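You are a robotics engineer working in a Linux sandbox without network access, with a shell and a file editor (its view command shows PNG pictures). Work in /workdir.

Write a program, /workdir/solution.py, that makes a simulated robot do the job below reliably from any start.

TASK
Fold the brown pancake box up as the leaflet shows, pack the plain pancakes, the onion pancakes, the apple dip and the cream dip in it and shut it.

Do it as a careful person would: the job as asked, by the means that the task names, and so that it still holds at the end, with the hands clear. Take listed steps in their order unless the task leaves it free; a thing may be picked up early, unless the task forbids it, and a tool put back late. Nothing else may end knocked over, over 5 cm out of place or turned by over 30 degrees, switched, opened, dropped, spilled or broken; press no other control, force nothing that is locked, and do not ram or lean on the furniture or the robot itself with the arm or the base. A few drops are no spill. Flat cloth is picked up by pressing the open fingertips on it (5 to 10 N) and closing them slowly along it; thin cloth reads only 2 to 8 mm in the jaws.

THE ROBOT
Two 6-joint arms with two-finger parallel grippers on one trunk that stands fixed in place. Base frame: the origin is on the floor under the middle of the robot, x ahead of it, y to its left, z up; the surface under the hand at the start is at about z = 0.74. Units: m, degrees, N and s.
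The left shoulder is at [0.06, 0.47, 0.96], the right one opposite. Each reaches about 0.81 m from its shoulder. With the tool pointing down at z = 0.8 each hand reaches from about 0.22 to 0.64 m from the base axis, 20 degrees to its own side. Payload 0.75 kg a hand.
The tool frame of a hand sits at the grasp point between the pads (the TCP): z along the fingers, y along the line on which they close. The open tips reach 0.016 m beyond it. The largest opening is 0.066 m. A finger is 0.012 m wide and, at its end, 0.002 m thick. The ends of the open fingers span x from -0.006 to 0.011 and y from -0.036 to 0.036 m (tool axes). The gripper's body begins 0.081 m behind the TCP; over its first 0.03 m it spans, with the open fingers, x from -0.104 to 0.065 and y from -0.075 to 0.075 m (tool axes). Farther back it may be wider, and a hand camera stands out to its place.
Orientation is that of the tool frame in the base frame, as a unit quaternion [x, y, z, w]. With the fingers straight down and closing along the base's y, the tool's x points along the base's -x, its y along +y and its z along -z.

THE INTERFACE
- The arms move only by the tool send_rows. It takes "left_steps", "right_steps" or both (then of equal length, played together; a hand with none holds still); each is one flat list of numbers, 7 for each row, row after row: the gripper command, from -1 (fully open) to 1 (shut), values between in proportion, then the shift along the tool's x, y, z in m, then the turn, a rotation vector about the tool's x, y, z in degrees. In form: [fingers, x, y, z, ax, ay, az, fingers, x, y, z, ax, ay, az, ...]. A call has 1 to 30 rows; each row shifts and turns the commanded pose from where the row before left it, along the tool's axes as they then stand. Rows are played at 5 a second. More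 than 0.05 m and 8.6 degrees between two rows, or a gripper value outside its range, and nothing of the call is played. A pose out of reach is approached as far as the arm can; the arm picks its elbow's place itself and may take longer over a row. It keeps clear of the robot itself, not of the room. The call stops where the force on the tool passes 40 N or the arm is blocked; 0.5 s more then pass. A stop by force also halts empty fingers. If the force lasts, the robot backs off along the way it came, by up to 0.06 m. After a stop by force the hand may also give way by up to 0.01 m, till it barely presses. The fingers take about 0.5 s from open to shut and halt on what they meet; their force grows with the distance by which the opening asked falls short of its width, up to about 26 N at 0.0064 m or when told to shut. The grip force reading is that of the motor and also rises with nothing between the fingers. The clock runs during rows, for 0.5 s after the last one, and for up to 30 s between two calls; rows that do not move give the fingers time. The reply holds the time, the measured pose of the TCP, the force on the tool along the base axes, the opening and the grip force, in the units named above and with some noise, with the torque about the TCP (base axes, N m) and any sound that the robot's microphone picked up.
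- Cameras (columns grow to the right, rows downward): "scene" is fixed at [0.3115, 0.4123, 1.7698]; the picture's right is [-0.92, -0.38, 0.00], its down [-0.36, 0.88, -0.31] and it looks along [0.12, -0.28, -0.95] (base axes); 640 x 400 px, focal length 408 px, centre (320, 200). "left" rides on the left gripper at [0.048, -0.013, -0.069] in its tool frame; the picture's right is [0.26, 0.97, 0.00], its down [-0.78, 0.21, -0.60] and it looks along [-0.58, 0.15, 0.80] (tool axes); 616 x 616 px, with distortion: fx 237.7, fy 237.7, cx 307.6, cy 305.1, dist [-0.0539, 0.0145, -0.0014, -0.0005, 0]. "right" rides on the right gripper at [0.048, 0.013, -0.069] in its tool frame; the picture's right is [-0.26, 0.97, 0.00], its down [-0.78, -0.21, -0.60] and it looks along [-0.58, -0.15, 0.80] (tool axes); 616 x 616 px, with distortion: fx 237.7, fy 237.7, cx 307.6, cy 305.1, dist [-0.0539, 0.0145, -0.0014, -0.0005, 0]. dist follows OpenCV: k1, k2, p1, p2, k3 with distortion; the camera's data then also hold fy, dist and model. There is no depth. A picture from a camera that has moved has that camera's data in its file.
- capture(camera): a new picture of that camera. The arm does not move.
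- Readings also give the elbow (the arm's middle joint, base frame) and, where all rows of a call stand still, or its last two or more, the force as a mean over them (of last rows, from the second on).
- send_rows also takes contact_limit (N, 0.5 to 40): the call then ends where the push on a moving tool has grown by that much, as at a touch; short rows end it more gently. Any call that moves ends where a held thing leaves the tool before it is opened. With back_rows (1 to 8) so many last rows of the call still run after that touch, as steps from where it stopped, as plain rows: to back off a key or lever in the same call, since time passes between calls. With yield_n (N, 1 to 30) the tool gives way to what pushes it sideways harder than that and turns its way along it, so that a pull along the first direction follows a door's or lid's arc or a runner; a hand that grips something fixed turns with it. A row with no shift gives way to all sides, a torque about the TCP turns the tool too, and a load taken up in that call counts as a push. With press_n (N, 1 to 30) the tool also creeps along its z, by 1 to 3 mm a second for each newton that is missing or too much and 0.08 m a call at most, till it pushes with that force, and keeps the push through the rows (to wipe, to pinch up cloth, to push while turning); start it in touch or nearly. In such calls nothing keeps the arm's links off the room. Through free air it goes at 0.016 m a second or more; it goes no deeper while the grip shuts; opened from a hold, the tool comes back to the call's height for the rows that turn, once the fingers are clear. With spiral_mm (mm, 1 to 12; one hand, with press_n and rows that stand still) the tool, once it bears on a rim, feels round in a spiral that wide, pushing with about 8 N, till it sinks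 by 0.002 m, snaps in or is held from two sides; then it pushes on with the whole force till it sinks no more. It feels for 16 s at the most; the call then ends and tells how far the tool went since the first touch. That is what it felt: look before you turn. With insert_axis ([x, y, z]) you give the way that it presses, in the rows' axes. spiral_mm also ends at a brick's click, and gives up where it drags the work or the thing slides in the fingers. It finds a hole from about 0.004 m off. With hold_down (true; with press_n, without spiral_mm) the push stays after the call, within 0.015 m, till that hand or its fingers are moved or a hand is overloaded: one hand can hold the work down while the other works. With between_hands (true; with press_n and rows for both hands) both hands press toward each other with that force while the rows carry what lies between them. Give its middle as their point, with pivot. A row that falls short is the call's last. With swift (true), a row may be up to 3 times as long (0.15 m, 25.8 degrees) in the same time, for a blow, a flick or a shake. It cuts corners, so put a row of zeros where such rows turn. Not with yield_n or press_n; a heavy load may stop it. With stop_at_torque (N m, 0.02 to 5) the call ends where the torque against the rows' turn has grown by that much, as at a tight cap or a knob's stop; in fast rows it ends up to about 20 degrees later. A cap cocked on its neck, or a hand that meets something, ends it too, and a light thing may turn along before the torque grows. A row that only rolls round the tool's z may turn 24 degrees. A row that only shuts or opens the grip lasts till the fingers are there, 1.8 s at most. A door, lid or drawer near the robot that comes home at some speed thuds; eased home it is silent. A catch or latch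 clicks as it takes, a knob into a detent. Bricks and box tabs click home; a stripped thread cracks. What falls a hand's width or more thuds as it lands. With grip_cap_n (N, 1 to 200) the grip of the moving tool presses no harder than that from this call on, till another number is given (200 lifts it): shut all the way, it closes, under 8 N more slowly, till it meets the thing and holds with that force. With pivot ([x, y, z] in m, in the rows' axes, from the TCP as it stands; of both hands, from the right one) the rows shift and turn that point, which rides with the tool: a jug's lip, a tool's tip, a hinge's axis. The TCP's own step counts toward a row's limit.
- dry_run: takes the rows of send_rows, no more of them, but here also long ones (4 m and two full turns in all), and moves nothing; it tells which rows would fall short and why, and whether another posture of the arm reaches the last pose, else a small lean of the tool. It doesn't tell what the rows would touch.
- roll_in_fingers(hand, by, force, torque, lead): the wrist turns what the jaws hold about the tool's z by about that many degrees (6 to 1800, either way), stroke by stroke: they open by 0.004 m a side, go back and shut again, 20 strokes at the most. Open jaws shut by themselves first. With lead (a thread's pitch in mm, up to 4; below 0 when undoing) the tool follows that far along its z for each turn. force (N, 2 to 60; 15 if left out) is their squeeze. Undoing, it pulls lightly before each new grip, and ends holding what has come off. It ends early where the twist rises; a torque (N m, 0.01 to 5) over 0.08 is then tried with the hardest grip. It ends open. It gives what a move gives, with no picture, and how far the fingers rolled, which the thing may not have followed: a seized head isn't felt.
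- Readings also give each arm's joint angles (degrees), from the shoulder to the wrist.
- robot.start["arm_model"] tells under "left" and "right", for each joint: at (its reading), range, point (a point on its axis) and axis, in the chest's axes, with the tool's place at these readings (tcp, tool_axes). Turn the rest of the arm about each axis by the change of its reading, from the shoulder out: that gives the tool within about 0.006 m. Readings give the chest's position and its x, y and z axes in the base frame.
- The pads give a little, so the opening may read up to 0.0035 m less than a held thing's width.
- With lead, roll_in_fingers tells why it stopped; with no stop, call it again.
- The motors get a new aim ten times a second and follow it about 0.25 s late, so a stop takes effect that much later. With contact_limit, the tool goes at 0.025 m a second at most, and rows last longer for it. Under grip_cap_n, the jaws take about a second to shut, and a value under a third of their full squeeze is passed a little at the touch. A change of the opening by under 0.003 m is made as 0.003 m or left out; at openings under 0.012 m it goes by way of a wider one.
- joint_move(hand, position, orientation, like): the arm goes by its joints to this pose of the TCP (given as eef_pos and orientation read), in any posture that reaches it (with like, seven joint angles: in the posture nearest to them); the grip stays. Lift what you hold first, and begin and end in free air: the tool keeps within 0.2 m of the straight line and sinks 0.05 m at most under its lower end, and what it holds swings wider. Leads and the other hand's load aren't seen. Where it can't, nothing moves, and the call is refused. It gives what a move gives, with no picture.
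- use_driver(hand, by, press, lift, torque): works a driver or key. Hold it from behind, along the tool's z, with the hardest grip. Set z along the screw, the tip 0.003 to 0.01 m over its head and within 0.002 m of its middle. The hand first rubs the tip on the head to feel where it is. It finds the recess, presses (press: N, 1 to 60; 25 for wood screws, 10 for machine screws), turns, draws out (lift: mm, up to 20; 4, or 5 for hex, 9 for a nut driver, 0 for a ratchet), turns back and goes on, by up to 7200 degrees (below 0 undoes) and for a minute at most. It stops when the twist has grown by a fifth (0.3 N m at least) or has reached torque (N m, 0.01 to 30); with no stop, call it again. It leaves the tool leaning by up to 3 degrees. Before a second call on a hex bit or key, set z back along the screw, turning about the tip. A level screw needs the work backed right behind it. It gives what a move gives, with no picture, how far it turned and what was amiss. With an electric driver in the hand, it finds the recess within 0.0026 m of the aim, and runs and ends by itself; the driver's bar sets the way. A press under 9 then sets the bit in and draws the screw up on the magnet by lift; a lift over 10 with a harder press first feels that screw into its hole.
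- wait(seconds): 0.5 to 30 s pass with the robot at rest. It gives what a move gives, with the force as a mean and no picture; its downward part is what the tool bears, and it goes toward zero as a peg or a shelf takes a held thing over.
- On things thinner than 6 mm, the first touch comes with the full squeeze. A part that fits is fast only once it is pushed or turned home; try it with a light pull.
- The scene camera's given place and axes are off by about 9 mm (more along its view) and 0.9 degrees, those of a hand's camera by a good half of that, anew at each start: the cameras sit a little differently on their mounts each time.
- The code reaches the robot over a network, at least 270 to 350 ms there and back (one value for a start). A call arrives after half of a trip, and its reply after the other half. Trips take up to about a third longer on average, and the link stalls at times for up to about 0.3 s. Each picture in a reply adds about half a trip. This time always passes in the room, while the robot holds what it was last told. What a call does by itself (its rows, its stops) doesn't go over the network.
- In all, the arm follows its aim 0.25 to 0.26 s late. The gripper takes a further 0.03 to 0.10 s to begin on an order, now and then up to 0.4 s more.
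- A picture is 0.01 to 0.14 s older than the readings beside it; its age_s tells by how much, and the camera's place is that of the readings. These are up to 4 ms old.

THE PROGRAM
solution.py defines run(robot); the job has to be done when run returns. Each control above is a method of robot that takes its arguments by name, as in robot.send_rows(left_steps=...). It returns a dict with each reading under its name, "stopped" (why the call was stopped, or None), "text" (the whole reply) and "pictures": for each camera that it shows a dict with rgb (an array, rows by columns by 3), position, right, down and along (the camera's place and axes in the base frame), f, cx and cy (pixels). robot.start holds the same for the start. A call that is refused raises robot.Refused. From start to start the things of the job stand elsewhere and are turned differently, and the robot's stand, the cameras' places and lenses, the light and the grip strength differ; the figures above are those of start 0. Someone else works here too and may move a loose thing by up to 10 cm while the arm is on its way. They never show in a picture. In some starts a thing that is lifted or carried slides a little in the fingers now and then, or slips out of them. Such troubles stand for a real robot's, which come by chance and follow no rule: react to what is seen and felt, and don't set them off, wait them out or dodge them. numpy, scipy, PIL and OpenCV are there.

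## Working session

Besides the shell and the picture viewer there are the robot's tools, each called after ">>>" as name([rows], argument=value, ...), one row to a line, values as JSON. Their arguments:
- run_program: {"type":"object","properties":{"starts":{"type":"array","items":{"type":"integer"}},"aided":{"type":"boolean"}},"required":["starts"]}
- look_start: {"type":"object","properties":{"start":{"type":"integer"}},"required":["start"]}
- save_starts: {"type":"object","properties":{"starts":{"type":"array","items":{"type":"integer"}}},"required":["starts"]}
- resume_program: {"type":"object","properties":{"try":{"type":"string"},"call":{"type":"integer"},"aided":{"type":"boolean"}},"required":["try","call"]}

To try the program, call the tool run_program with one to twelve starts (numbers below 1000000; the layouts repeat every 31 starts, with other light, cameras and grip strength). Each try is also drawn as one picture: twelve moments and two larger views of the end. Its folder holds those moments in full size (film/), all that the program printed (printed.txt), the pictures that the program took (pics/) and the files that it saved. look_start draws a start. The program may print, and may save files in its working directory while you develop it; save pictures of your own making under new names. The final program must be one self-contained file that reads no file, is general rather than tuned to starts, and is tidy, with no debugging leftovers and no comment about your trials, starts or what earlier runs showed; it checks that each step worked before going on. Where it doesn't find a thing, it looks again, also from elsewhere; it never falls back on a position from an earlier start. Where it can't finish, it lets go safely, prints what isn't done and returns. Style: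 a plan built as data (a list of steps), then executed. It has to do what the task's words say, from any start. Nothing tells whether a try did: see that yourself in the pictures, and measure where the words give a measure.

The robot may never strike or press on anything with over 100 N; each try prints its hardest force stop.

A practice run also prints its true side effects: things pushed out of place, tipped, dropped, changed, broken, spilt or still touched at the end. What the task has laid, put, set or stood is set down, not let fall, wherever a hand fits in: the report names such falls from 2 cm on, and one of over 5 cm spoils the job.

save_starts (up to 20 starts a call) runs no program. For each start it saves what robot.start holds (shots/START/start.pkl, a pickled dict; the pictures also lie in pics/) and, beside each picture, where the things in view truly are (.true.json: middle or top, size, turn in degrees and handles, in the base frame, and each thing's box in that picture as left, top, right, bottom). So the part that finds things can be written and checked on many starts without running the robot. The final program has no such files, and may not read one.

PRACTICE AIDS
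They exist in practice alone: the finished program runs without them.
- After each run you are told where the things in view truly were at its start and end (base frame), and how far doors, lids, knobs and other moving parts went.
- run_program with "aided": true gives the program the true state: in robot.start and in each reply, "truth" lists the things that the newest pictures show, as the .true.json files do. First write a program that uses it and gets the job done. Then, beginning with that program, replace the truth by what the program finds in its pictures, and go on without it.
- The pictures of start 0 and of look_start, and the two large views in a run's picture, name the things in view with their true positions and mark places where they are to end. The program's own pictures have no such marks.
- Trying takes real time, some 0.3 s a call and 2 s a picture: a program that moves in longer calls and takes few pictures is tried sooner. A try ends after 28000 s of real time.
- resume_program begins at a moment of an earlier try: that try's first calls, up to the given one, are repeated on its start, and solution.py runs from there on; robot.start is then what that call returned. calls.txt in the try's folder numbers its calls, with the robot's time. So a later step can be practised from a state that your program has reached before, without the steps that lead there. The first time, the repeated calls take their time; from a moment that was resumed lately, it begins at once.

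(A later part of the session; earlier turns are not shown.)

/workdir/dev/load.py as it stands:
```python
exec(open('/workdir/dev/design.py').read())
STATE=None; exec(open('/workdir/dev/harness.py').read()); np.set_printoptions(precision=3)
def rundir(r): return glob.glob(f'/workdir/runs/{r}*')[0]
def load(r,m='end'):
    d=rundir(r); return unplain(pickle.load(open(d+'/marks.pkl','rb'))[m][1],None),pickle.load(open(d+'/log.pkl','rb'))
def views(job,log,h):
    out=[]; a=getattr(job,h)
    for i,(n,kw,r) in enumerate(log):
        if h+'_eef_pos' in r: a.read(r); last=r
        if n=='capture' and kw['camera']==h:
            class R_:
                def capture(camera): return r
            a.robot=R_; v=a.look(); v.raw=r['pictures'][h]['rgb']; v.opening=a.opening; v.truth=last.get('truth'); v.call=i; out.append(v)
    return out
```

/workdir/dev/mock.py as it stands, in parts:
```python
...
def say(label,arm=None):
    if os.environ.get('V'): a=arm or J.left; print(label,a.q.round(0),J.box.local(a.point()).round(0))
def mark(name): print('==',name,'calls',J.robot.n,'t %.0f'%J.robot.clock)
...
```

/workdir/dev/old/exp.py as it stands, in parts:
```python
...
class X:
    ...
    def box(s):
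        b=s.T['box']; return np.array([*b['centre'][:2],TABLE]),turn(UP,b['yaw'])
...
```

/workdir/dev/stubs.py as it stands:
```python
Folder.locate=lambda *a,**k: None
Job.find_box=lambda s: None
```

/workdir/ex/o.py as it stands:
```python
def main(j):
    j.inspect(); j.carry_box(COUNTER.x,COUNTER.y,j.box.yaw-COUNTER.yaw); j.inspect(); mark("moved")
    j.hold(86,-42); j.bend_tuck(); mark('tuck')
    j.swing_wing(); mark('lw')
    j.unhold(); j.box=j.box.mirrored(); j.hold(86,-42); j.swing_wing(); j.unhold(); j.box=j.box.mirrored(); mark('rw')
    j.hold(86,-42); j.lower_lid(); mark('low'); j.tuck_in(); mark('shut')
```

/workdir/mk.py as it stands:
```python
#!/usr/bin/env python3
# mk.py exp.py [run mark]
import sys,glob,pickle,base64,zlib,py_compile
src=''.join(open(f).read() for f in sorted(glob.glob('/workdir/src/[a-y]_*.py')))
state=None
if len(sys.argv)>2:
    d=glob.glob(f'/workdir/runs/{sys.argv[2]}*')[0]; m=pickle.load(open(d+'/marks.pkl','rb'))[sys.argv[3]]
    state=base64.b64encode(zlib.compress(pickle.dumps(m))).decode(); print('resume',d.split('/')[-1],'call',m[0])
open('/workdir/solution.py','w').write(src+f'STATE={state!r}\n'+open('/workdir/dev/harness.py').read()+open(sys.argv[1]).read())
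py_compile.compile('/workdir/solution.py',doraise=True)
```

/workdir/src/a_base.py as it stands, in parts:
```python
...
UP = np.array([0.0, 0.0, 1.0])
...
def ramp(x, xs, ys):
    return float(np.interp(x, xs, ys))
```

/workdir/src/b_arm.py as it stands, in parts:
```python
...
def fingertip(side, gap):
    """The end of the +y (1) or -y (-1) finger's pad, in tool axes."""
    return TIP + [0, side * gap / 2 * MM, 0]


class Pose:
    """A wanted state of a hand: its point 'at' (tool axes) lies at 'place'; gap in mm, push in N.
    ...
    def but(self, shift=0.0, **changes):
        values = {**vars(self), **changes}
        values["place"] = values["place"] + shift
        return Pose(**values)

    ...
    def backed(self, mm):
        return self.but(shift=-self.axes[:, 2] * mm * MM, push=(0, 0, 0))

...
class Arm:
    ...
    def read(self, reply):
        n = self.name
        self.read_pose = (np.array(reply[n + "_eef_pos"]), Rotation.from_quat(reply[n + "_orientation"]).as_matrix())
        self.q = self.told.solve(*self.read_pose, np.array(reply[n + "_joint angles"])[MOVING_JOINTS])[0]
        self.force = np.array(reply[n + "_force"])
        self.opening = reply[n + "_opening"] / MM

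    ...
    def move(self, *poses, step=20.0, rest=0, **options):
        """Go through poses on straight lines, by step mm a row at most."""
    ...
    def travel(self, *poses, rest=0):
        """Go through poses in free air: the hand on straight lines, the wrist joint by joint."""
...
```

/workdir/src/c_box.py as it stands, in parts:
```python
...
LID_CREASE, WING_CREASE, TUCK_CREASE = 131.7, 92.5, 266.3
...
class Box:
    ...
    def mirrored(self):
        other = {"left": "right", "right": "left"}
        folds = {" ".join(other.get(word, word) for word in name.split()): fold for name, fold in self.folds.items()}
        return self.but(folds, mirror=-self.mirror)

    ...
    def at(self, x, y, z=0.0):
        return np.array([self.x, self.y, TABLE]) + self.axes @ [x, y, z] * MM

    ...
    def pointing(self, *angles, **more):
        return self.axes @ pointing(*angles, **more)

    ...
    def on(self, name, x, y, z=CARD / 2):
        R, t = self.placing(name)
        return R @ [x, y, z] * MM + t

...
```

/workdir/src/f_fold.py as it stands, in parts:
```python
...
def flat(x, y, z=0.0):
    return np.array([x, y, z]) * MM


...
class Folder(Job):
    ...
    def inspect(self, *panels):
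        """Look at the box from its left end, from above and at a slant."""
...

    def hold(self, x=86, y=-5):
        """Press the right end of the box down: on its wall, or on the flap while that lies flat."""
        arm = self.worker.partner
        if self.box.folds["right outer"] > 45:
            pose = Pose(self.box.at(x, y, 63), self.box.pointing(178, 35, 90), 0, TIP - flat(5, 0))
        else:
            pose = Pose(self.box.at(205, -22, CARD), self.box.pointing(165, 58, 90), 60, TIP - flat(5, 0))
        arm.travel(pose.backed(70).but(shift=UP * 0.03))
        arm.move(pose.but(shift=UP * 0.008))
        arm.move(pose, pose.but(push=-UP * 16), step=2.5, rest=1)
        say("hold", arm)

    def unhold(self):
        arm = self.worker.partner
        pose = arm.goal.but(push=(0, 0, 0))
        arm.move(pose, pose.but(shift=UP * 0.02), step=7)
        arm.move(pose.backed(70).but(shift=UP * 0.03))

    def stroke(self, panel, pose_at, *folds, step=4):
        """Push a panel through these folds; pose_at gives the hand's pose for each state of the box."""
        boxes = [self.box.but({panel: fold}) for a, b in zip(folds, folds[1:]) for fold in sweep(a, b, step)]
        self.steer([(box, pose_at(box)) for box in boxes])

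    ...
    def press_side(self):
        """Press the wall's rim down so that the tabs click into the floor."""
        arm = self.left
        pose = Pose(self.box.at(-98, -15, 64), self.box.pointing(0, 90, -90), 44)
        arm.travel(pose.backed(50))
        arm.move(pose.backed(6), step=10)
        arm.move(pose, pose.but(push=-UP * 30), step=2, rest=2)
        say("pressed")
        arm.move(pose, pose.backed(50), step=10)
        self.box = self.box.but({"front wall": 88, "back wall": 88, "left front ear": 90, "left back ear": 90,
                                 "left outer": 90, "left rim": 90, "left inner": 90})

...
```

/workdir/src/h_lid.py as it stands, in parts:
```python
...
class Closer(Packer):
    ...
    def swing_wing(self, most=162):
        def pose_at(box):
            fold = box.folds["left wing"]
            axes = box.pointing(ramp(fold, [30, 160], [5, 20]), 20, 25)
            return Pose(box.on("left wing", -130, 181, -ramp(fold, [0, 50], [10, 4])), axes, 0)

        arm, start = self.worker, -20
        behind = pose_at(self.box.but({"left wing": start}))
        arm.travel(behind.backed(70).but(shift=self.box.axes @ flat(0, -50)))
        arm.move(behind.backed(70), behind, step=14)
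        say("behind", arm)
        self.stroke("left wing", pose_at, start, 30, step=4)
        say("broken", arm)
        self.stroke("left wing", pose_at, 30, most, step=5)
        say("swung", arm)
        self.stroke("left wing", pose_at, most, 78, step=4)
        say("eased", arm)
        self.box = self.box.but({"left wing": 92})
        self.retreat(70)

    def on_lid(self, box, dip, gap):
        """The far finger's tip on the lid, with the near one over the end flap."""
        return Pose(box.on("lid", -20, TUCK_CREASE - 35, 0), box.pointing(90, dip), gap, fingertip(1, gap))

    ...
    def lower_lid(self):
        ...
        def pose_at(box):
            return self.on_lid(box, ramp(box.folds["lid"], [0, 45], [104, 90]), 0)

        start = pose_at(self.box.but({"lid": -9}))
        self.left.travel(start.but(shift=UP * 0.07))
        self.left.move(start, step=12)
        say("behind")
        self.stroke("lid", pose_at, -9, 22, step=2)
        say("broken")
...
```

```bash
cd /workdir && python3 - <<'E'
s=open('src/h_lid.py').read()
s=s.replace('''            return self.on_lid(box, ramp(box.folds["lid"], [0, 45], [104, 90]), 0)

        start = pose_at(self.box.but({"lid": -9}))
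        self.left.travel(start.but(shift=UP * 0.07))
        self.left.move(start, step=12)
        say("behind")
        self.stroke("lid", pose_at, -9, 22, step=2)''','''            return Pose(box.on("lid", -20, TUCK_CREASE - 24, -2), box.pointing(90, 90), 0)

        start = pose_at(self.box.but({"lid": -10}))
        self.left.travel(Pose(self.box.at(-170, 0, 240), start.axes, 0))
        self.left.move(Pose(self.box.at(-80, 50, 245), start.axes, 0), start.but(shift=UP * 0.05), start, step=16)
        say("behind")
        self.stroke("lid", pose_at, -10, 22, step=2)''')
open('src/h_lid.py','w').write(s)
E
V=1 python3 dev/mock.py ex/o.py 047_start13 packed 2>&1 | cut -c1-220 | tail -n 22 | head -10;  ./mk.py ex/o.py 047_start13 packed
```

```text
broken [ 39.  57.  63.  89.  45. 131.] [-129.   61.  114.]
swung [ 50.  59.  57. 100.  22. 132.] [-59.  56. 114.]
eased [ 44.  53.  70. 100.  36. 124.] [-106.   37.  115.]
== rw calls 47 t 121
hold [51. 53. 71. 75. 32. 79.] [ 83. -42.  67.]
behind [ 28.  35.  64.   3.  79. -62.] [-20.  98. 172.]
  ! l lower_lid:61/stroke:168 tuck:7(finger@0/17)
broken [ 32.  24.  82.   3.  72. -58.] [-20.  37. 169.]
lowered [ 34.  20.  92.   3.  65. -55.] [-20.  -0. 149.]
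far [ 37.  19. 100.   3.  58. -53.] [-20. -27. 116.]
resume 047_start13 call 406
```

>>> resume_program(try="047_start13", call=406, aided=true)

```text
start 13: the program ran to its end; ended at 1200 s after 69 calls; force stops 0; side effects: cake box lid is still touched; picture: runs/048_start13/film.png
truly, at the start (base frame, m): brown pancake box middle [0.341, 0.166, 0.741], turned -86.0 degrees; plain pancakes middle [0.478, -0.209, 0.757], turned 86.0 degrees; brown pancake box inside top [0.345, 0.166, 0.743], turned -86.0 degrees; onion pancakes middle [0.578, -0.133, 0.757], turned 86.0 degrees; apple dip middle [0.483, -0.127, 0.757], turned 86.0 degrees; cream dip middle [0.573, -0.215, 0.757], turned 86.0 degrees; brown pancake box right front ear middle [0.251, 0.028, 0.741], turned to -0.0 degrees (shut 90.0, open 0.0); brown pancake box front wall middle [0.241, 0.159, 0.741], turned to 0.0 degrees (shut 90.0, open 0.0); brown pancake box right outer wall middle [0.35, 0.031, 0.741], turned to 0.0 degrees (shut 90.0, open 0.0); brown pancake box right wall top middle [0.352, -0.004, 0.741], turned to 0.0 degrees (shut 90.0, open 0.0); small red tray middle [0.528, -0.171, 0.746], turned 86.0 degrees; brown pancake box right inner wall middle [0.355, -0.038, 0.741], turned to 0.0 degrees (shut 90.0, open 0.0); brown pancake box right back ear middle [0.449, 0.042, 0.741], turned to 0.0 degrees (shut 90.0, open 0.0); brown pancake box back wall middle [0.441, 0.172, 0.741], turned to -0.0 degrees (shut 90.0, open 0.0); brown pancake box left front ear middle [0.233, 0.29, 0.741], turned to -0.0 degrees (shut 90.0, open 0.0); brown pancake box left outer wall middle [0.332, 0.3, 0.741], turned to 0.0 degrees (shut 90.0, open 0.0)
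truly, at the end (base frame, m): brown pancake box middle [0.393, 0.201, 0.742], turned -57.0 degrees; plain pancakes middle [0.405, 0.253, 0.756], turned 90.0 degrees; brown pancake box inside top [0.396, 0.203, 0.743], turned -57.0 degrees; onion pancakes middle [0.445, 0.193, 0.756], turned 90.0 degrees; apple dip middle [0.348, 0.223, 0.757], turned 75.0 degrees; cream dip middle [0.395, 0.15, 0.757], turned 99.0 degrees; brown pancake box lid middle [0.399, 0.205, 0.832], turned to 65.0 degrees (shut 90.0, open 0.0); brown pancake box tuck flap middle [0.327, 0.157, 0.847], turned to 50.5 degrees (shut 90.0, open 0.0); brown pancake box left lid wing middle [0.335, 0.301, 0.836], turned to -8.2 degrees (shut 90.0, open 0.0); brown pancake box left wall top middle [0.338, 0.285, 0.804], turned to 94.9 degrees (shut 90.0, open 0.0); brown pancake box right lid wing middle [0.462, 0.108, 0.837], turned to -9.8 degrees (shut 90.0, open 0.0); brown pancake box front wall middle [0.335, 0.163, 0.773], turned to 89.9 degrees (shut 90.0, open 0.0); brown pancake box right wall top middle [0.448, 0.117, 0.804], turned to 94.9 degrees (shut 90.0, open 0.0); brown pancake box left inner wall middle [0.34, 0.281, 0.773], turned to 84.4 degrees (shut 90.0, open 0.0); brown pancake box right front ear middle [0.416, 0.097, 0.772], turned to 89.6 degrees (shut 90.0, open 0.0); brown pancake box left outer wall middle [0.336, 0.287, 0.773], turned to 89.6 degrees (shut 90.0, open 0.0)
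truly, parts that move: brown pancake box right front ear turns from 90 (shut) to 0 (open) degrees: -0 at the start, -0 to 90.1 on the way, 89.6 at the end; brown pancake box front wall turns from 90 (shut) to 0 (open) degrees: 0 at the start, 0 to 89.9 on the way, 89.9 at the end; brown pancake box right outer wall turns from 90 (shut) to 0 (open) degrees: 0 at the start, 0 to 90.4 on the way, 89.5 at the end; brown pancake box right wall top turns from 90 (shut) to 0 (open) degrees: 0 at the start, 0 to 94.9 on the way, 94.9 at the end; brown pancake box right inner wall turns from 90 (shut) to 0 (open) degrees: 0 at the start, 0 to 89.4 on the way, 84.6 at the end; brown pancake box right back ear turns from 90 (shut) to 0 (open) degrees: 0 at the start, 0 to 90 on the way, 89.6 at the end; brown pancake box back wall turns from 90 (shut) to 0 (open) degrees: -0 at the start, -0 to 91.2 on the way, 90.6 at the end; brown pancake box left front ear turns from 90 (shut) to 0 (open) degrees: -0 at the start, -0 to -0 on the way, -0 at the end
 lwt=92 rbe=90 low=90 liw=87 riw=86 row=90 l=4
#451 eased r(-105,37,114) e(1.0,-0.3,-0.9) F(12,12,-8) op0.0 | d(32,-45,41) bw~90 fw~90 rwt=93 llw=19 lwt=92 row=90 riw=86 low=90 liw=87 rbe=90 rfe=90
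== rw #454 t=1143 d(32,-45,41) bw~90 fw~90 llw=19 rwt=93 rfe=90 row=90 riw=86 l=4 lwt=92 rbe=90 low=90
#457 hold r(87,-43,54) e(1.2,-0.7,-9.4) F(4,-4,17) op0.0 | d(32,-45,41) rfe=90 rwt=93 riw=86 fw=90 llw=19 row=90 rbe=90 bw=90 l=4
#459 behind l(-19,99,175) e(1.4,1.8,3.3) F(0,0,5) op0.0 | d(32,-45,41) rfe=90 rwt=93 riw=86 fw=90 row=90 rbe=90 l=4 tf=64 bw=90
#460 broken l(-21,36,170) e(-1.0,-0.2,0.3) F(9,14,0) op0.0 | d(32,-45,41) rfe=90 rwt=93 l=4 riw=86 tf=64 fw=90 row=90 rbe=90 bw=90
#461 lowered l(-20,1,151) e(-0.3,1.6,2.2) F(8,13,0) op0.0 | d(32,-45,41) bw~91 l=12 rfe=90 rwt=93 tf=64 riw=86 fw=90 row=90 rbe=90 llw=19
#464 far l(-23,-25,117) e(-2.9,1.9,1.5) F(3,6,1) op0.0 | d(38,-55,42) fw~90 l=19 tf=64 llw=19 bw=91 rwt=93 rfe=90 lwt=92 riw=86 row=90
#465 eased l(-21,7,157) e(-0.9,-1.9,1.5) F(-6,-8,-2) op0.0 | d(44,-62,43) l=8 tf=64 rwt=93 rfe=90 riw=86 row=90 llw=19 bw=91 fw=90
== low #466 t=1181 d(44,-62,43) bw~91 tf=64 rwt=93 l=8 rfe=90 riw=86 row=90 fw=90 rbe=90 llw=19
#468 astride l(-20,-4,131) e(0.4,0.1,1.8) F(8,9,-1) op51.9 | d(8,-7,26) l=60 tf=60 llw=-3 lwt=95 rlw=-6 rwt=95 rfe=90 fw=90 liw=84 low=90
#469 astride l(-19,-9,127) e(1.4,-0.9,2.7) F(8,7,-1) op44.1 | d(8,-7,26) l=65 tf=60 llw=-6 lwt=95 rlw=-7 fw=90 liw=84 rwt=95 low=90 rfe=90
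#470 astride l(-17,-17,116) e(3.2,-0.8,3.7) F(2,0,7) op44.0 | d(8,-7,26) l=74 tf=60 lwt=95 llw=-14 fw=90 rlw=-14 liw=84 low=90 rwt=95 bw=90
#471 astride l(-17,-21,105) e(3.5,0.1,3.3) F(2,0,6) op43.8 | d(8,-7,26) l=82 tf=60 lwt=95 fw=90 llw=-20 liw=84 low=90 rlw=-20 bw=90 rwt=95
#472 freed l(-22,-20,103) e(-2.4,0.9,2.1) F(-6,-4,1) op59.6 | d(4,-23,28) l=72 tf=60 lwt=95 llw=-13 fw=90 rlw=-13 liw=84 low=90 bw=90 rwt=95
#473 down l(-19,-26,76) e(1.0,2.2,4.7) F(1,2,9) op65.5 | d(3,-26,29) l=86 lwt=95 tf=57 fw=90 llw=-23 liw=84 low=90 bw=90 rlw=-23 rwt=95
#474 pushed l(-19,-27,72) e(0.8,1.5,0.9) F(-1,-0,14) op64.8 | d(3,-26,29) l=87 lwt=95 fw=90 tf=39 llw=-24 liw=84 low=90 bw=91 rlw=-24 rwt=95
#475 off l(-21,-31,121) e(-1.3,-1.2,0.2) F(1,2,-8) op65.7 | d(1,-29,29) l=65 tf=50 llw=-8 lwt=95 rlw=-10 fw=90 rwt=95 liw=84 low=90 rfe=90
== shut #475 t=1200 d(1,-29,29) l=65 tf=50 llw=-8 lwt=95 rlw=-10 fw=90 rwt=95 liw=84 low=90 rfe=90
== end #475 t=1200 d(1,-29,29) l=65 tf=50 llw=-8 lwt=95 rlw=-10 fw=90 rwt=95 liw=84 low=90 rfe=90
```

```bash
cd /workdir && cut -c1-150 runs/048_start13/printed.txt | grep -v '^$' | head -26
```

```text
locate [-0.3  -0.13  0.08] [0.2  0.15 0.14] 158 {}
#411 looked l(-201,-16,122) e(-1.3,3.0,2.2) F(1,0,4) op65.9 | d(7,4,-1) lwt=94 low=90 liw=86 fw=90 bw=90 rwt=90 riw=89
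#414 gripped l(-101,-22,38) e(-1.4,-2.4,2.3) F(-2,-4,5) op8.7 | d(6,3,-1) lwt=94 low=90 liw=86 fw=90 bw=90 riw=89 rwt=90 rfe=90
#416 carried l(-100,-22,43) e(-0.4,-1.5,0.5) F(3,6,-9) op8.7 | d(6,5,0) tilt1 lwt=94 low=90 liw=87 fw=90 bw=90 riw=89 rwt=90 rfe=90
#419 down l(-100,-30,95) e(-0.4,0.4,-0.5) F(1,1,-8) op29.7 | d(6,5,0) lwt=92 liw=87 low=90 fw=90 bw=90 rwt=90 riw=89
locate [2.06 0.82 0.18] [0.19 0.16 0.13] 146 {}
#423 looked l(-201,-20,122) e(-1.2,1.2,1.7) F(0,0,5) op65.7 | d(6,3,-0) lwt=92 low=90 liw=87 fw=90 bw=90 rwt=90 riw=89
== moved #423 t=1049 d(6,3,-0) lwt=92 low=90 liw=87 fw=90 bw=90 rwt=90 riw=89
#427 hold r(85,-43,61) e(-1.1,-0.6,-1.9) F(5,-4,20) op0.0 | d(6,3,-0) bw~89 rfe=90 rwt=94 riw=87 row=90 rbe=90 fw=90 lwt=92 low=90
#430 gripped l(-62,77,232) e(0.4,0.1,2.2) F(-2,-1,3) op2.1 | d(6,3,-0) bw~89 rfe=90 rwt=94 riw=86 row=90 rbe=90 fw=90 l=-3
#432 bent l(-61,48,181) e(0.6,-2.4,-1.3) F(0,-6,5) op2.2 | d(6,3,-1) bw~88 rfe=90 rwt=94 riw=86 row=90 tf=123 l=-2 rbe=90 fw=90 lwt=92
#433 eased l(-62,46,208) e(0.5,-0.8,0.1) F(1,0,-2) op2.1 | d(6,3,-1) bw~89 rfe=90 rwt=94 riw=86 row=90 tf=77 rbe=90 fw=90 l=-2
#435 off l(-110,10,220) e(-1.7,0.0,0.8) F(1,8,-7) op23.9 | d(6,3,-1) rfe=90 rwt=94 riw=86 row=90 rbe=90 fw=90 tf=65 bw=89
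== tuck #435 t=1080 d(6,3,-1) rfe=90 rwt=94 riw=86 row=90 rbe=90 fw=90 tf=65 bw=89
#437 behind l(-122,94,114) e(1.9,-2.6,1.6) F(-1,-1,3) op0.0 | d(6,3,-1) bw~89 rfe=90 rwt=94 riw=86 row=90 rbe=90 fw=90 lwt=92 low=90
#438 broken l(-133,63,113) e(-3.8,2.1,-0.4) F(-3,11,-10) op0.0 | d(6,3,-0) bw~91 llw=12 rfe=90 rwt=94 riw=86 row=90 rbe=90 lwt=92 fw=90 low=90 liw=87
#439 swung l(-78,67,117) e(-19.1,10.9,2.9) F(-8,-2,4) op0.0 | d(3,-5,4) bw~91 rfe=90 rwt=94 llw=38 riw=86 row=90 l=14 rbe=90 lwt=92 fw=90
#440 eased l(-108,36,115) e(-2.3,-1.0,0.6) F(1,-7,4) op0.0 | d(-1,-16,10) bw~91 llw=19 rfe=90 rwt=94 riw=86 row=90 rbe=90 lwt=92 fw=90 l=8 low=90
== lw #441 t=1105 d(-1,-16,10) bw~91 rfe=90 rwt=94 riw=86 row=90 llw=19 rbe=90 fw=90 lwt=92 low=90
#446 hold l(90,-50,54) e(4.0,-8.4,-8.5) F(-1,1,4) op0.0 | d(36,-58,31) fw~90 llw=19 lwt=92 low=90 liw=87 rwt=93 rfe=90 bw=91 row=90 riw=86
#448 behind r(-124,95,109) e(0.1,-1.3,-3.9) F(-11,-16,5) op0.0 | d(36,-58,31) llw=19 lwt=92 low=90 liw=87 rwt=93 rbe=90 bw=91 row=90 l=8
#449 broken r(-128,62,113) e(0.8,0.6,-1.0) F(11,17,-9) op0.0 | d(36,-58,31) llw=19 lwt=92 low=90 rwt=93 liw=87 rbe=90 row=90 riw=86 bw=91
#450 swung r(-58,55,113) e(0.2,-0.8,-1.2) F(-12,-10,7) op0.0 | d(32,-45,41) bw~90 rwt=93 llw=19 lwt=92 rbe=90 low=90 liw=87 riw=86 row=90 l=4
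#451 eased r(-105,37,114) e(1.0,-0.3,-0.9) F(12,12,-8) op0.0 | d(32,-45,41) bw~90 fw~90 rwt=93 llw=19 lwt=92 row=90 riw=86 low=90 liw=87 rbe=90 rfe=90
== rw #454 t=1143 d(32,-45,41) bw~90 fw~90 llw=19 rwt=93 rfe=90 row=90 riw=86 l=4 lwt=92 rbe=90 low=90
#457 hold r(87,-43,54) e(1.2,-0.7,-9.4) F(4,-4,17) op0.0 | d(32,-45,41) rfe=90 rwt=93 riw=86 fw=90 llw=19 row=90 rbe=90 bw=90 l=4
```

View /workdir/runs/048_start13/film.png

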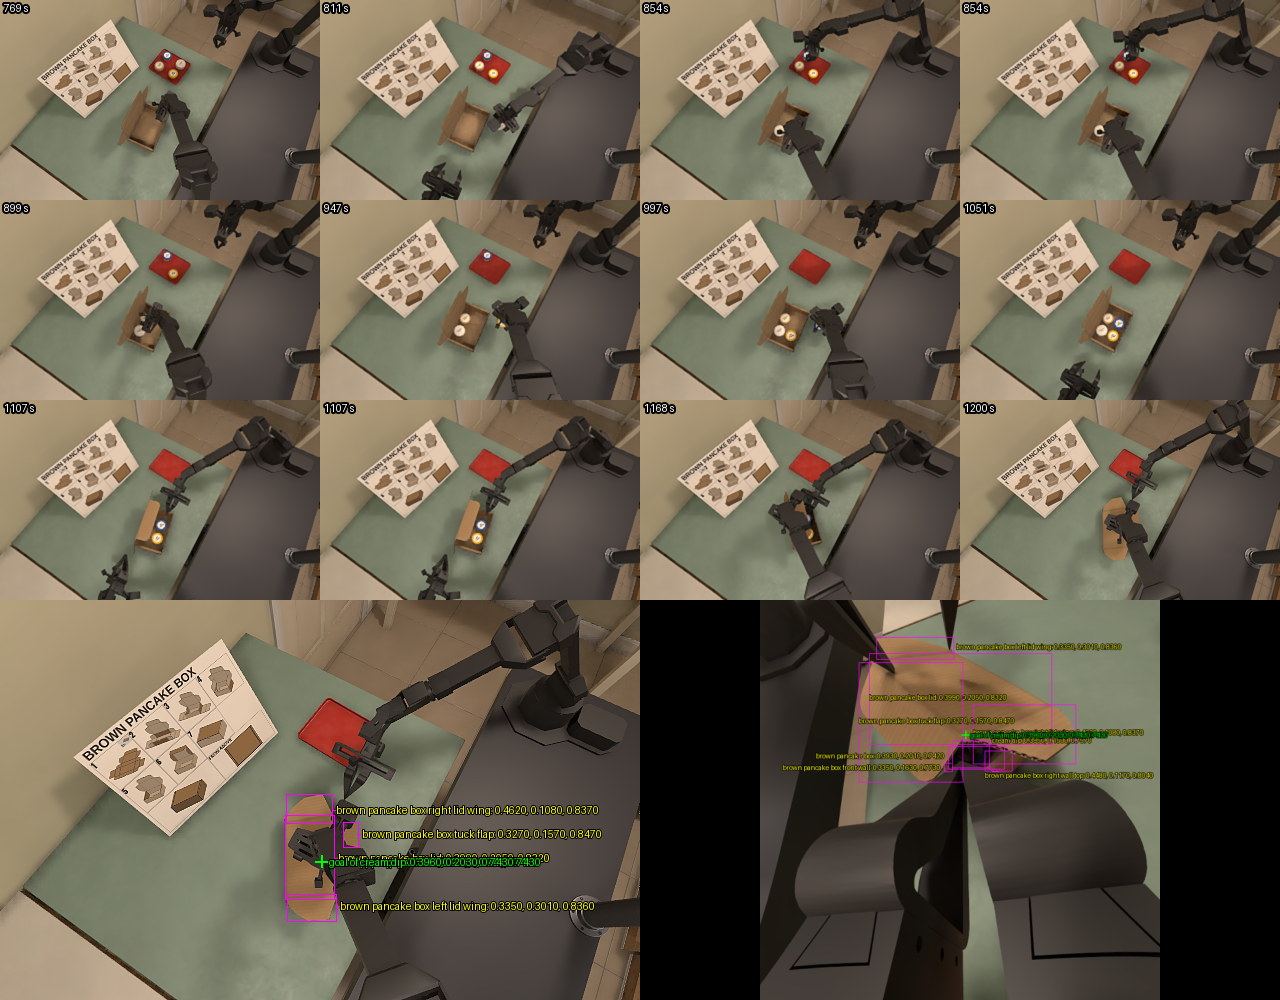

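```bash
cd /workdir && python3 - <<'E'
s=open('src/h_lid.py').read()
s=s.replace('''            axes = box.pointing(ramp(fold, [30, 160], [5, 20]), 20, 25)
            return Pose(box.on("left wing", -130, 181, -ramp(fold, [0, 50], [10, 4])), axes, 0)
''','''            axes = box.pointing(ramp(fold, [30, 160], [2, 20]), 20, 90)
            return Pose(box.on("left wing", -131, 181, 0), axes, 50, fingertip(-1, 50))
''')
s=s.replace('''        self.stroke("left wing", pose_at, start, 30, step=4)
        say("broken", arm)
        self.stroke("left wing", pose_at, 30, most, step=5)
        say("swung", arm)
''','''        for a, b in zip([start, 15, 30, 50, 90, 130], [15, 30, 50, 90, 130, most]):
            self.stroke("left wing", pose_at, a, b, step=4)
            say(f"swung {b}", arm)
''')
s=s.replace("behind.backed(70).but(shift=self.box.axes @ flat(0, -50)))","behind.backed(70).but(shift=self.box.axes @ flat(-20, -50)))")
open('src/h_lid.py','w').write(s)
s=open('src/f_fold.py').read()
s=s.replace("def hold(self, x=86, y=-5):","def hold(self, y=-10, force=16):").replace("self.box.at(x, y, 63)","self.box.at(86, y, 63)").replace("pose.but(push=-UP * 16), step=2.5","pose.but(push=-UP * force), step=2.5")
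s=s.replace('{"front wall": 88, "back wall": 88,','{"front wall": 89.6, "back wall": 89.6,')
open('src/f_fold.py','w').write(s)
E
cat > ex/o.py <<'E'
def main(j):
    j.box=j.box.but({'front wall':89.6,'back wall':89.6,'tuck':65})
    j.unhold(); j.inspect('tuck','lid'); j.hold(-12,24)
    j.swing_wing(); mark('lw')
    j.unhold(); j.inspect('left wing'); j.box=j.box.mirrored(); j.hold(-12,24); j.swing_wing(); j.unhold(); j.box=j.box.mirrored(); mark('rw')
E
V=1 python3 dev/mock.py ex/o.py 048_start13 tuck 2>&1 | cut -c1-220;  ./mk.py ex/o.py 048_start13 tuck
```

```text
looked [-14.  13. 124.  51.  60.  45.] [-200.  -20.  120.]
hold [49. 57. 61. 68. 36. 86.] [ 83. -12.  67.]
behind [-10.  35. 109.  78.  74.  33.] [-127.   59.  113.]
swung 15 [-11.  33. 114.  78.  73.  30.] [-129.   36.  114.]
swung 30 [-11.  32. 117.  79.  73.  28.] [-126.   27.  114.]
swung 50 [ -9.  30. 122.  83.  70.  26.] [-116.   16.  114.]
swung 90 [ -4.  27. 128.  94.  65.  22.] [-90.   7. 114.]
swung 130 [  2.  26. 130. 105.  61.  20.] [-62.  15. 114.]
  ! l swing_wing:35/stroke:168 lid:7(finger@8/9) left wing:7(finger@8/9)
swung 162 [  5.  27. 129. 112.  58.  20.] [-48.  33. 114.]
  ! l swing_wing:37/stroke:168 lid:7(finger@0/22) left wing:7(finger@0/22)
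eased [ -6.  28. 127.  90.  67.  23.] [-98.   8. 114.]
== lw calls 19 t 41
looked [-14.  13. 124.  51.  60.  45.] [-200.  -20.  120.]
hold [  1.  28. 126.  81.  54.  28.] [ 83. -12.  67.]
behind [39. 60. 57. 85. 48. 70.] [-127.   59.  113.]
swung 15 [40. 56. 66. 89. 47. 64.] [-129.   36.  114.]
swung 30 [41. 54. 68. 91. 46. 62.] [-126.   27.  114.]
swung 50 [43. 53. 72. 96. 42. 59.] [-116.   16.  114.]
swung 90 [ 47.  52.  73. 104.  34.  56.] [-90.   7. 114.]
swung 130 [ 51.  55.  67. 108.  26.  57.] [-62.  15. 114.]
  ! r swing_wing:35/stroke:168 lid:7(finger@8/9) left wing:7(finger@8/9)
swung 162 [ 52.  58.  60. 106.  21.  62.] [-48.  33. 114.]
  ! r swing_wing:37/stroke:168 lid:7(finger@0/22) left wing:7(finger@0/22)
eased [ 46.  52.  73. 102.  37.  56.] [-98.   8. 114.]
== rw calls 40 t 86
== end calls 40 t 86
resume 048_start13 call 435
```

>>> resume_program(try="048_start13", call=435, aided=true)

```text
start 13: the program ran to its end; ended at 1170 s after 40 calls; force stops 0; side effects: none; picture: runs/049_start13/film.png
truly, at the start (base frame, m): brown pancake box middle [0.341, 0.166, 0.741], turned -86.0 degrees; plain pancakes middle [0.478, -0.209, 0.757], turned 86.0 degrees; brown pancake box inside top [0.345, 0.166, 0.743], turned -86.0 degrees; onion pancakes middle [0.578, -0.133, 0.757], turned 86.0 degrees; apple dip middle [0.483, -0.127, 0.757], turned 86.0 degrees; cream dip middle [0.573, -0.215, 0.757], turned 86.0 degrees; brown pancake box right front ear middle [0.251, 0.028, 0.741], turned to -0.0 degrees (shut 90.0, open 0.0); brown pancake box front wall middle [0.241, 0.159, 0.741], turned to 0.0 degrees (shut 90.0, open 0.0); brown pancake box right outer wall middle [0.35, 0.031, 0.741], turned to 0.0 degrees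 (shut 90.0, open 0.0); brown pancake box right wall top middle [0.352, -0.004, 0.741], turned to 0.0 degrees (shut 90.0, open 0.0); small red tray middle [0.528, -0.171, 0.746], turned 86.0 degrees; brown pancake box right inner wall middle [0.355, -0.038, 0.741], turned to 0.0 degrees (shut 90.0, open 0.0); brown pancake box right back ear middle [0.449, 0.042, 0.741], turned to 0.0 degrees (shut 90.0, open 0.0); brown pancake box back wall middle [0.441, 0.172, 0.741], turned to -0.0 degrees (shut 90.0, open 0.0); brown pancake box left front ear middle [0.233, 0.29, 0.741], turned to -0.0 degrees (shut 90.0, open 0.0); brown pancake box left outer wall middle [0.332, 0.3, 0.741], turned to 0.0 degrees (shut 90.0, open 0.0)
truly, at the end (base frame, m): brown pancake box middle [0.395, 0.197, 0.742], turned -88.0 degrees; plain pancakes middle [0.43, 0.234, 0.756], turned 58.0 degrees; brown pancake box inside top [0.399, 0.197, 0.743], turned -88.0 degrees; onion pancakes middle [0.433, 0.165, 0.756], turned 58.0 degrees; apple dip middle [0.366, 0.231, 0.757], turned 51.0 degrees; cream dip middle [0.37, 0.162, 0.757], turned 61.0 degrees; brown pancake box right lid wing middle [0.461, 0.083, 0.874], turned to 1.5 degrees (shut 90.0, open 0.0); brown pancake box left lid wing middle [0.448, 0.313, 0.873], turned to 16.8 degrees (shut 90.0, open 0.0); brown pancake box left wall top middle [0.392, 0.297, 0.804], turned to 94.9 degrees (shut 90.0, open 0.0); brown pancake box right wall top middle [0.398, 0.096, 0.804], turned to 93.5 degrees (shut 90.0, open 0.0); brown pancake box left outer wall middle [0.392, 0.3, 0.773], turned to 89.6 degrees (shut 90.0, open 0.0); brown pancake box left front ear middle [0.354, 0.295, 0.772], turned to 89.6 degrees (shut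 90.0, open 0.0); brown pancake box left inner wall middle [0.392, 0.293, 0.773], turned to 84.5 degrees (shut 90.0, open 0.0); brown pancake box right back ear middle [0.435, 0.098, 0.771], turned to 89.6 degrees (shut 90.0, open 0.0); brown pancake box right outer wall middle [0.398, 0.093, 0.773], turned to 89.6 degrees (shut 90.0, open 0.0); brown pancake box right inner wall middle [0.398, 0.1, 0.773], turned to 85.9 degrees (shut 90.0, open 0.0)
truly, parts that move: brown pancake box right front ear turns from 90 (shut) to 0 (open) degrees: -0 at the start, -0 to 90.1 on the way, 89.6 at the end; brown pancake box front wall turns from 90 (shut) to 0 (open) degrees: 0 at the start, 0 to 89.7 on the way, 89.7 at the end; brown pancake box right outer wall turns from 90 (shut) to 0 (open) degrees: 0 at the start, 0 to 90.4 on the way, 89.6 at the end; brown pancake box right wall top turns from 90 (shut) to 0 (open) degrees: 0 at the start, 0 to 94.6 on the way, 93.5 at the end; brown pancake box right inner wall turns from 90 (shut) to 0 (open) degrees: 0 at the start, 0 to 89.4 on the way, 85.9 at the end; brown pancake box right back ear turns from 90 (shut) to 0 (open) degrees: 0 at the start, 0 to 90 on the way, 89.6 at the end; brown pancake box back wall turns from 90 (shut) to 0 (open) degrees: -0 at the start, -0 to 91.2 on the way, 91.2 at the end; brown pancake box left front ear turns from 90 (shut) to 0 (open) degrees: -0 at the start, -0 to 89.8 on the way, 89.6 at the end
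90 lwt=92 low=90 liw=87
#450 swung 90 l(-112,43,115) e(-18.1,11.7,1.3) F(-8,7,-6) op50.8 | d(6,5,0) bw~91 fw~89 rwt=94 llw=38 riw=86 row=90 rfe=90 lwt=92 rbe=90 low=90 liw=87
#451 swung 130 l(-91,54,117) e(-22.0,14.7,3.6) F(-9,8,-5) op51.4 | d(6,5,0) bw~91 fw~89 rwt=94 llw=19 riw=86 row=90 rfe=90 lwt=92 rbe=90 liw=87 low=90
#452 swung 162 l(-72,66,117) e(-15.3,10.0,3.5) F(-8,-5,7) op50.5 | d(6,5,0) bw~91 fw~89 rwt=94 llw=21 riw=86 row=90 rfe=90 rbe=90 lwt=92 l=7 liw=87
#453 eased l(-105,33,116) e(-2.9,0.4,2.3) F(1,-4,5) op50.4 | d(3,-9,7) bw~91 fw~89 rwt=94 llw=15 riw=86 row=90 rfe=90 rbe=90 lwt=92 low=90 liw=87
== lw #454 t=1123 d(3,-9,7) rwt=95 riw=86 row=90 rfe=90 llw=17 rbe=90 lwt=92 fw=90 bw=91
locate [-14.07   1.94   7.25  -0.57] [0.23 0.2  0.19 7.66] 140 {'left wing': 91}
#460 looked l(-199,18,122) e(-2.1,-1.2,1.6) F(-0,-1,3) op65.9 | d(7,4,0) bw~91 fw~89 rwt=94 llw=17 row=90 rfe=90 riw=86 lwt=92 rbe=90 low=90 liw=87
#463 hold l(87,-12,61) e(1.5,-0.3,-2.1) F(-5,2,16) op0.0 | d(7,4,0) lwt=93 liw=86 low=90 llw=17 rwt=94 fw=90 row=90 rfe=90 riw=86
#465 behind r(-127,82,111) e(1.4,-1.9,-2.5) F(-10,-18,4) op50.4 | d(7,4,0) bw~91 lwt=95 low=90 liw=85 rwt=94 llw=17 rbe=90 row=90 riw=86 fw=90
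#466 swung 15 r(-132,63,112) e(-2.4,1.9,-1.4) F(10,21,-9) op50.5 | d(7,4,0) bw~91 fw~89 lwt=95 low=90 liw=85 rlw=5 rwt=94 llw=17 rbe=90 row=90 riw=86 rfe=90
#467 swung 30 r(-133,58,112) e(-6.1,6.5,-1.5) F(10,21,-9) op50.8 | d(7,4,-1) bw~91 fw~89 lwt=95 low=90 liw=84 rlw=8 rwt=94 llw=17 rbe=90 row=90 riw=86 rfe=90
#468 swung 50 r(-132,55,112) e(-14.0,13.9,-1.9) F(7,20,-9) op51.0 | d(7,4,-1) bw~91 fw~89 lwt=95 low=90 liw=84 rlw=10 rwt=94 llw=17 rbe=90 row=90 riw=86 rfe=90
#469 swung 90 r(-116,54,115) e(-22.3,23.1,1.1) F(2,12,-4) op51.2 | d(7,3,-1) bw~91 fw~89 lwt=95 rlw=10 low=90 liw=84 rwt=94 llw=17 rbe=90 row=90 riw=86 rfe=90
#470 swung 130 r(-87,59,114) e(-17.9,20.2,-0.0) F(-13,-10,5) op51.1 | d(7,3,-1) bw~91 lwt=95 rlw=11 low=90 liw=84 rwt=94 llw=17 rbe=90 riw=86 row=90 l=9
#471 swung 162 r(-72,74,115) e(-15.5,17.3,1.0) F(-16,-13,8) op50.4 | d(7,3,-1) bw~91 lwt=95 low=90 liw=84 rlw=10 rwt=94 l=5 llw=17 rbe=90 riw=86 row=90
#472 eased r(-104,35,115) e(-2.0,2.5,1.1) F(2,2,-3) op50.5 | d(9,-12,-9) bw~91 lwt=95 low=90 liw=84 rwt=94 rbe=90 llw=17 row=90 riw=86 l=4
== rw #475 t=1170 d(9,-13,-9) bw~91 fw~89 llw=17 lwt=95 rwt=94 low=90 liw=84 rbe=90 row=90 riw=86 rfe=90
== end #475 t=1170 d(9,-13,-9) bw~91 fw~89 llw=17 lwt=95 rwt=94 low=90 liw=84 rbe=90 row=90 riw=86 rfe=90
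```

```bash
cd /workdir; cut -c1-170 runs/049_start13/printed.txt | grep -v '^$' | head -14
```

```text
locate [-1.42 -0.46 -0.61  0.    0.07] [0.19 0.15 0.13 8.   0.37] 156 {'tuck': 65, 'lid': 0}
#441 looked l(-200,-22,121) e(-0.1,-1.3,1.5) F(1,1,4) op65.9 | d(6,5,-1) bw~89 fw~89 rwt=93 rfe=90 row=90 riw=86 lwt=92 rbe=90 low=90 liw=87
#444 hold r(85,-13,61) e(-1.3,-0.8,-2.4) F(3,-1,27) op0.0 | d(6,5,-1) rwt=95 riw=86 row=90 rfe=90 rbe=90 fw=90 bw=89 lwt=92
#446 behind l(-129,82,116) e(-0.4,-2.0,2.6) F(-1,2,4) op50.0 | d(6,5,-1) bw~89 fw~89 rwt=94 riw=86 row=90 rfe=90 rbe=90 lwt=92 low=90 liw=87
#447 swung 15 l(-132,63,114) e(-2.2,1.4,0.8) F(-1,9,-8) op50.3 | d(6,5,-1) bw~91 fw~89 rwt=94 llw=4 riw=86 row=90 rfe=90 rbe=90 lwt=92 low=90 liw=87
#448 swung 30 l(-131,54,114) e(-4.8,1.9,0.4) F(-3,10,-10) op50.5 | d(6,5,-1) bw~91 fw~89 rwt=94 llw=11 riw=86 row=90 rfe=90 rbe=90 lwt=92 low=90 liw=87
#449 swung 50 l(-129,47,115) e(-10.5,5.5,1.3) F(-4,11,-8) op50.7 | d(6,5,0) bw~91 fw~89 rwt=94 llw=20 riw=86 row=90 rfe=90 rbe=90 lwt=92 low=90 liw=87
#450 swung 90 l(-112,43,115) e(-18.1,11.7,1.3) F(-8,7,-6) op50.8 | d(6,5,0) bw~91 fw~89 rwt=94 llw=38 riw=86 row=90 rfe=90 lwt=92 rbe=90 low=90 liw=87
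#451 swung 130 l(-91,54,117) e(-22.0,14.7,3.6) F(-9,8,-5) op51.4 | d(6,5,0) bw~91 fw~89 rwt=94 llw=19 riw=86 row=90 rfe=90 lwt=92 rbe=90 liw=87 low=90
#452 swung 162 l(-72,66,117) e(-15.3,10.0,3.5) F(-8,-5,7) op50.5 | d(6,5,0) bw~91 fw~89 rwt=94 llw=21 riw=86 row=90 rfe=90 rbe=90 lwt=92 l=7 liw=87
#453 eased l(-105,33,116) e(-2.9,0.4,2.3) F(1,-4,5) op50.4 | d(3,-9,7) bw~91 fw~89 rwt=94 llw=15 riw=86 row=90 rfe=90 rbe=90 lwt=92 low=90 liw=87
== lw #454 t=1123 d(3,-9,7) rwt=95 riw=86 row=90 rfe=90 llw=17 rbe=90 lwt=92 fw=90 bw=91
locate [-14.07   1.94   7.25  -0.57] [0.23 0.2  0.19 7.66] 140 {'left wing': 91}
#460 looked l(-199,18,122) e(-2.1,-1.2,1.6) F(-0,-1,3) op65.9 | d(7,4,0) bw~91 fw~89 rwt=94 llw=17 row=90 rfe=90 riw=86 lwt=92 rbe=90 low=90 liw=87
```

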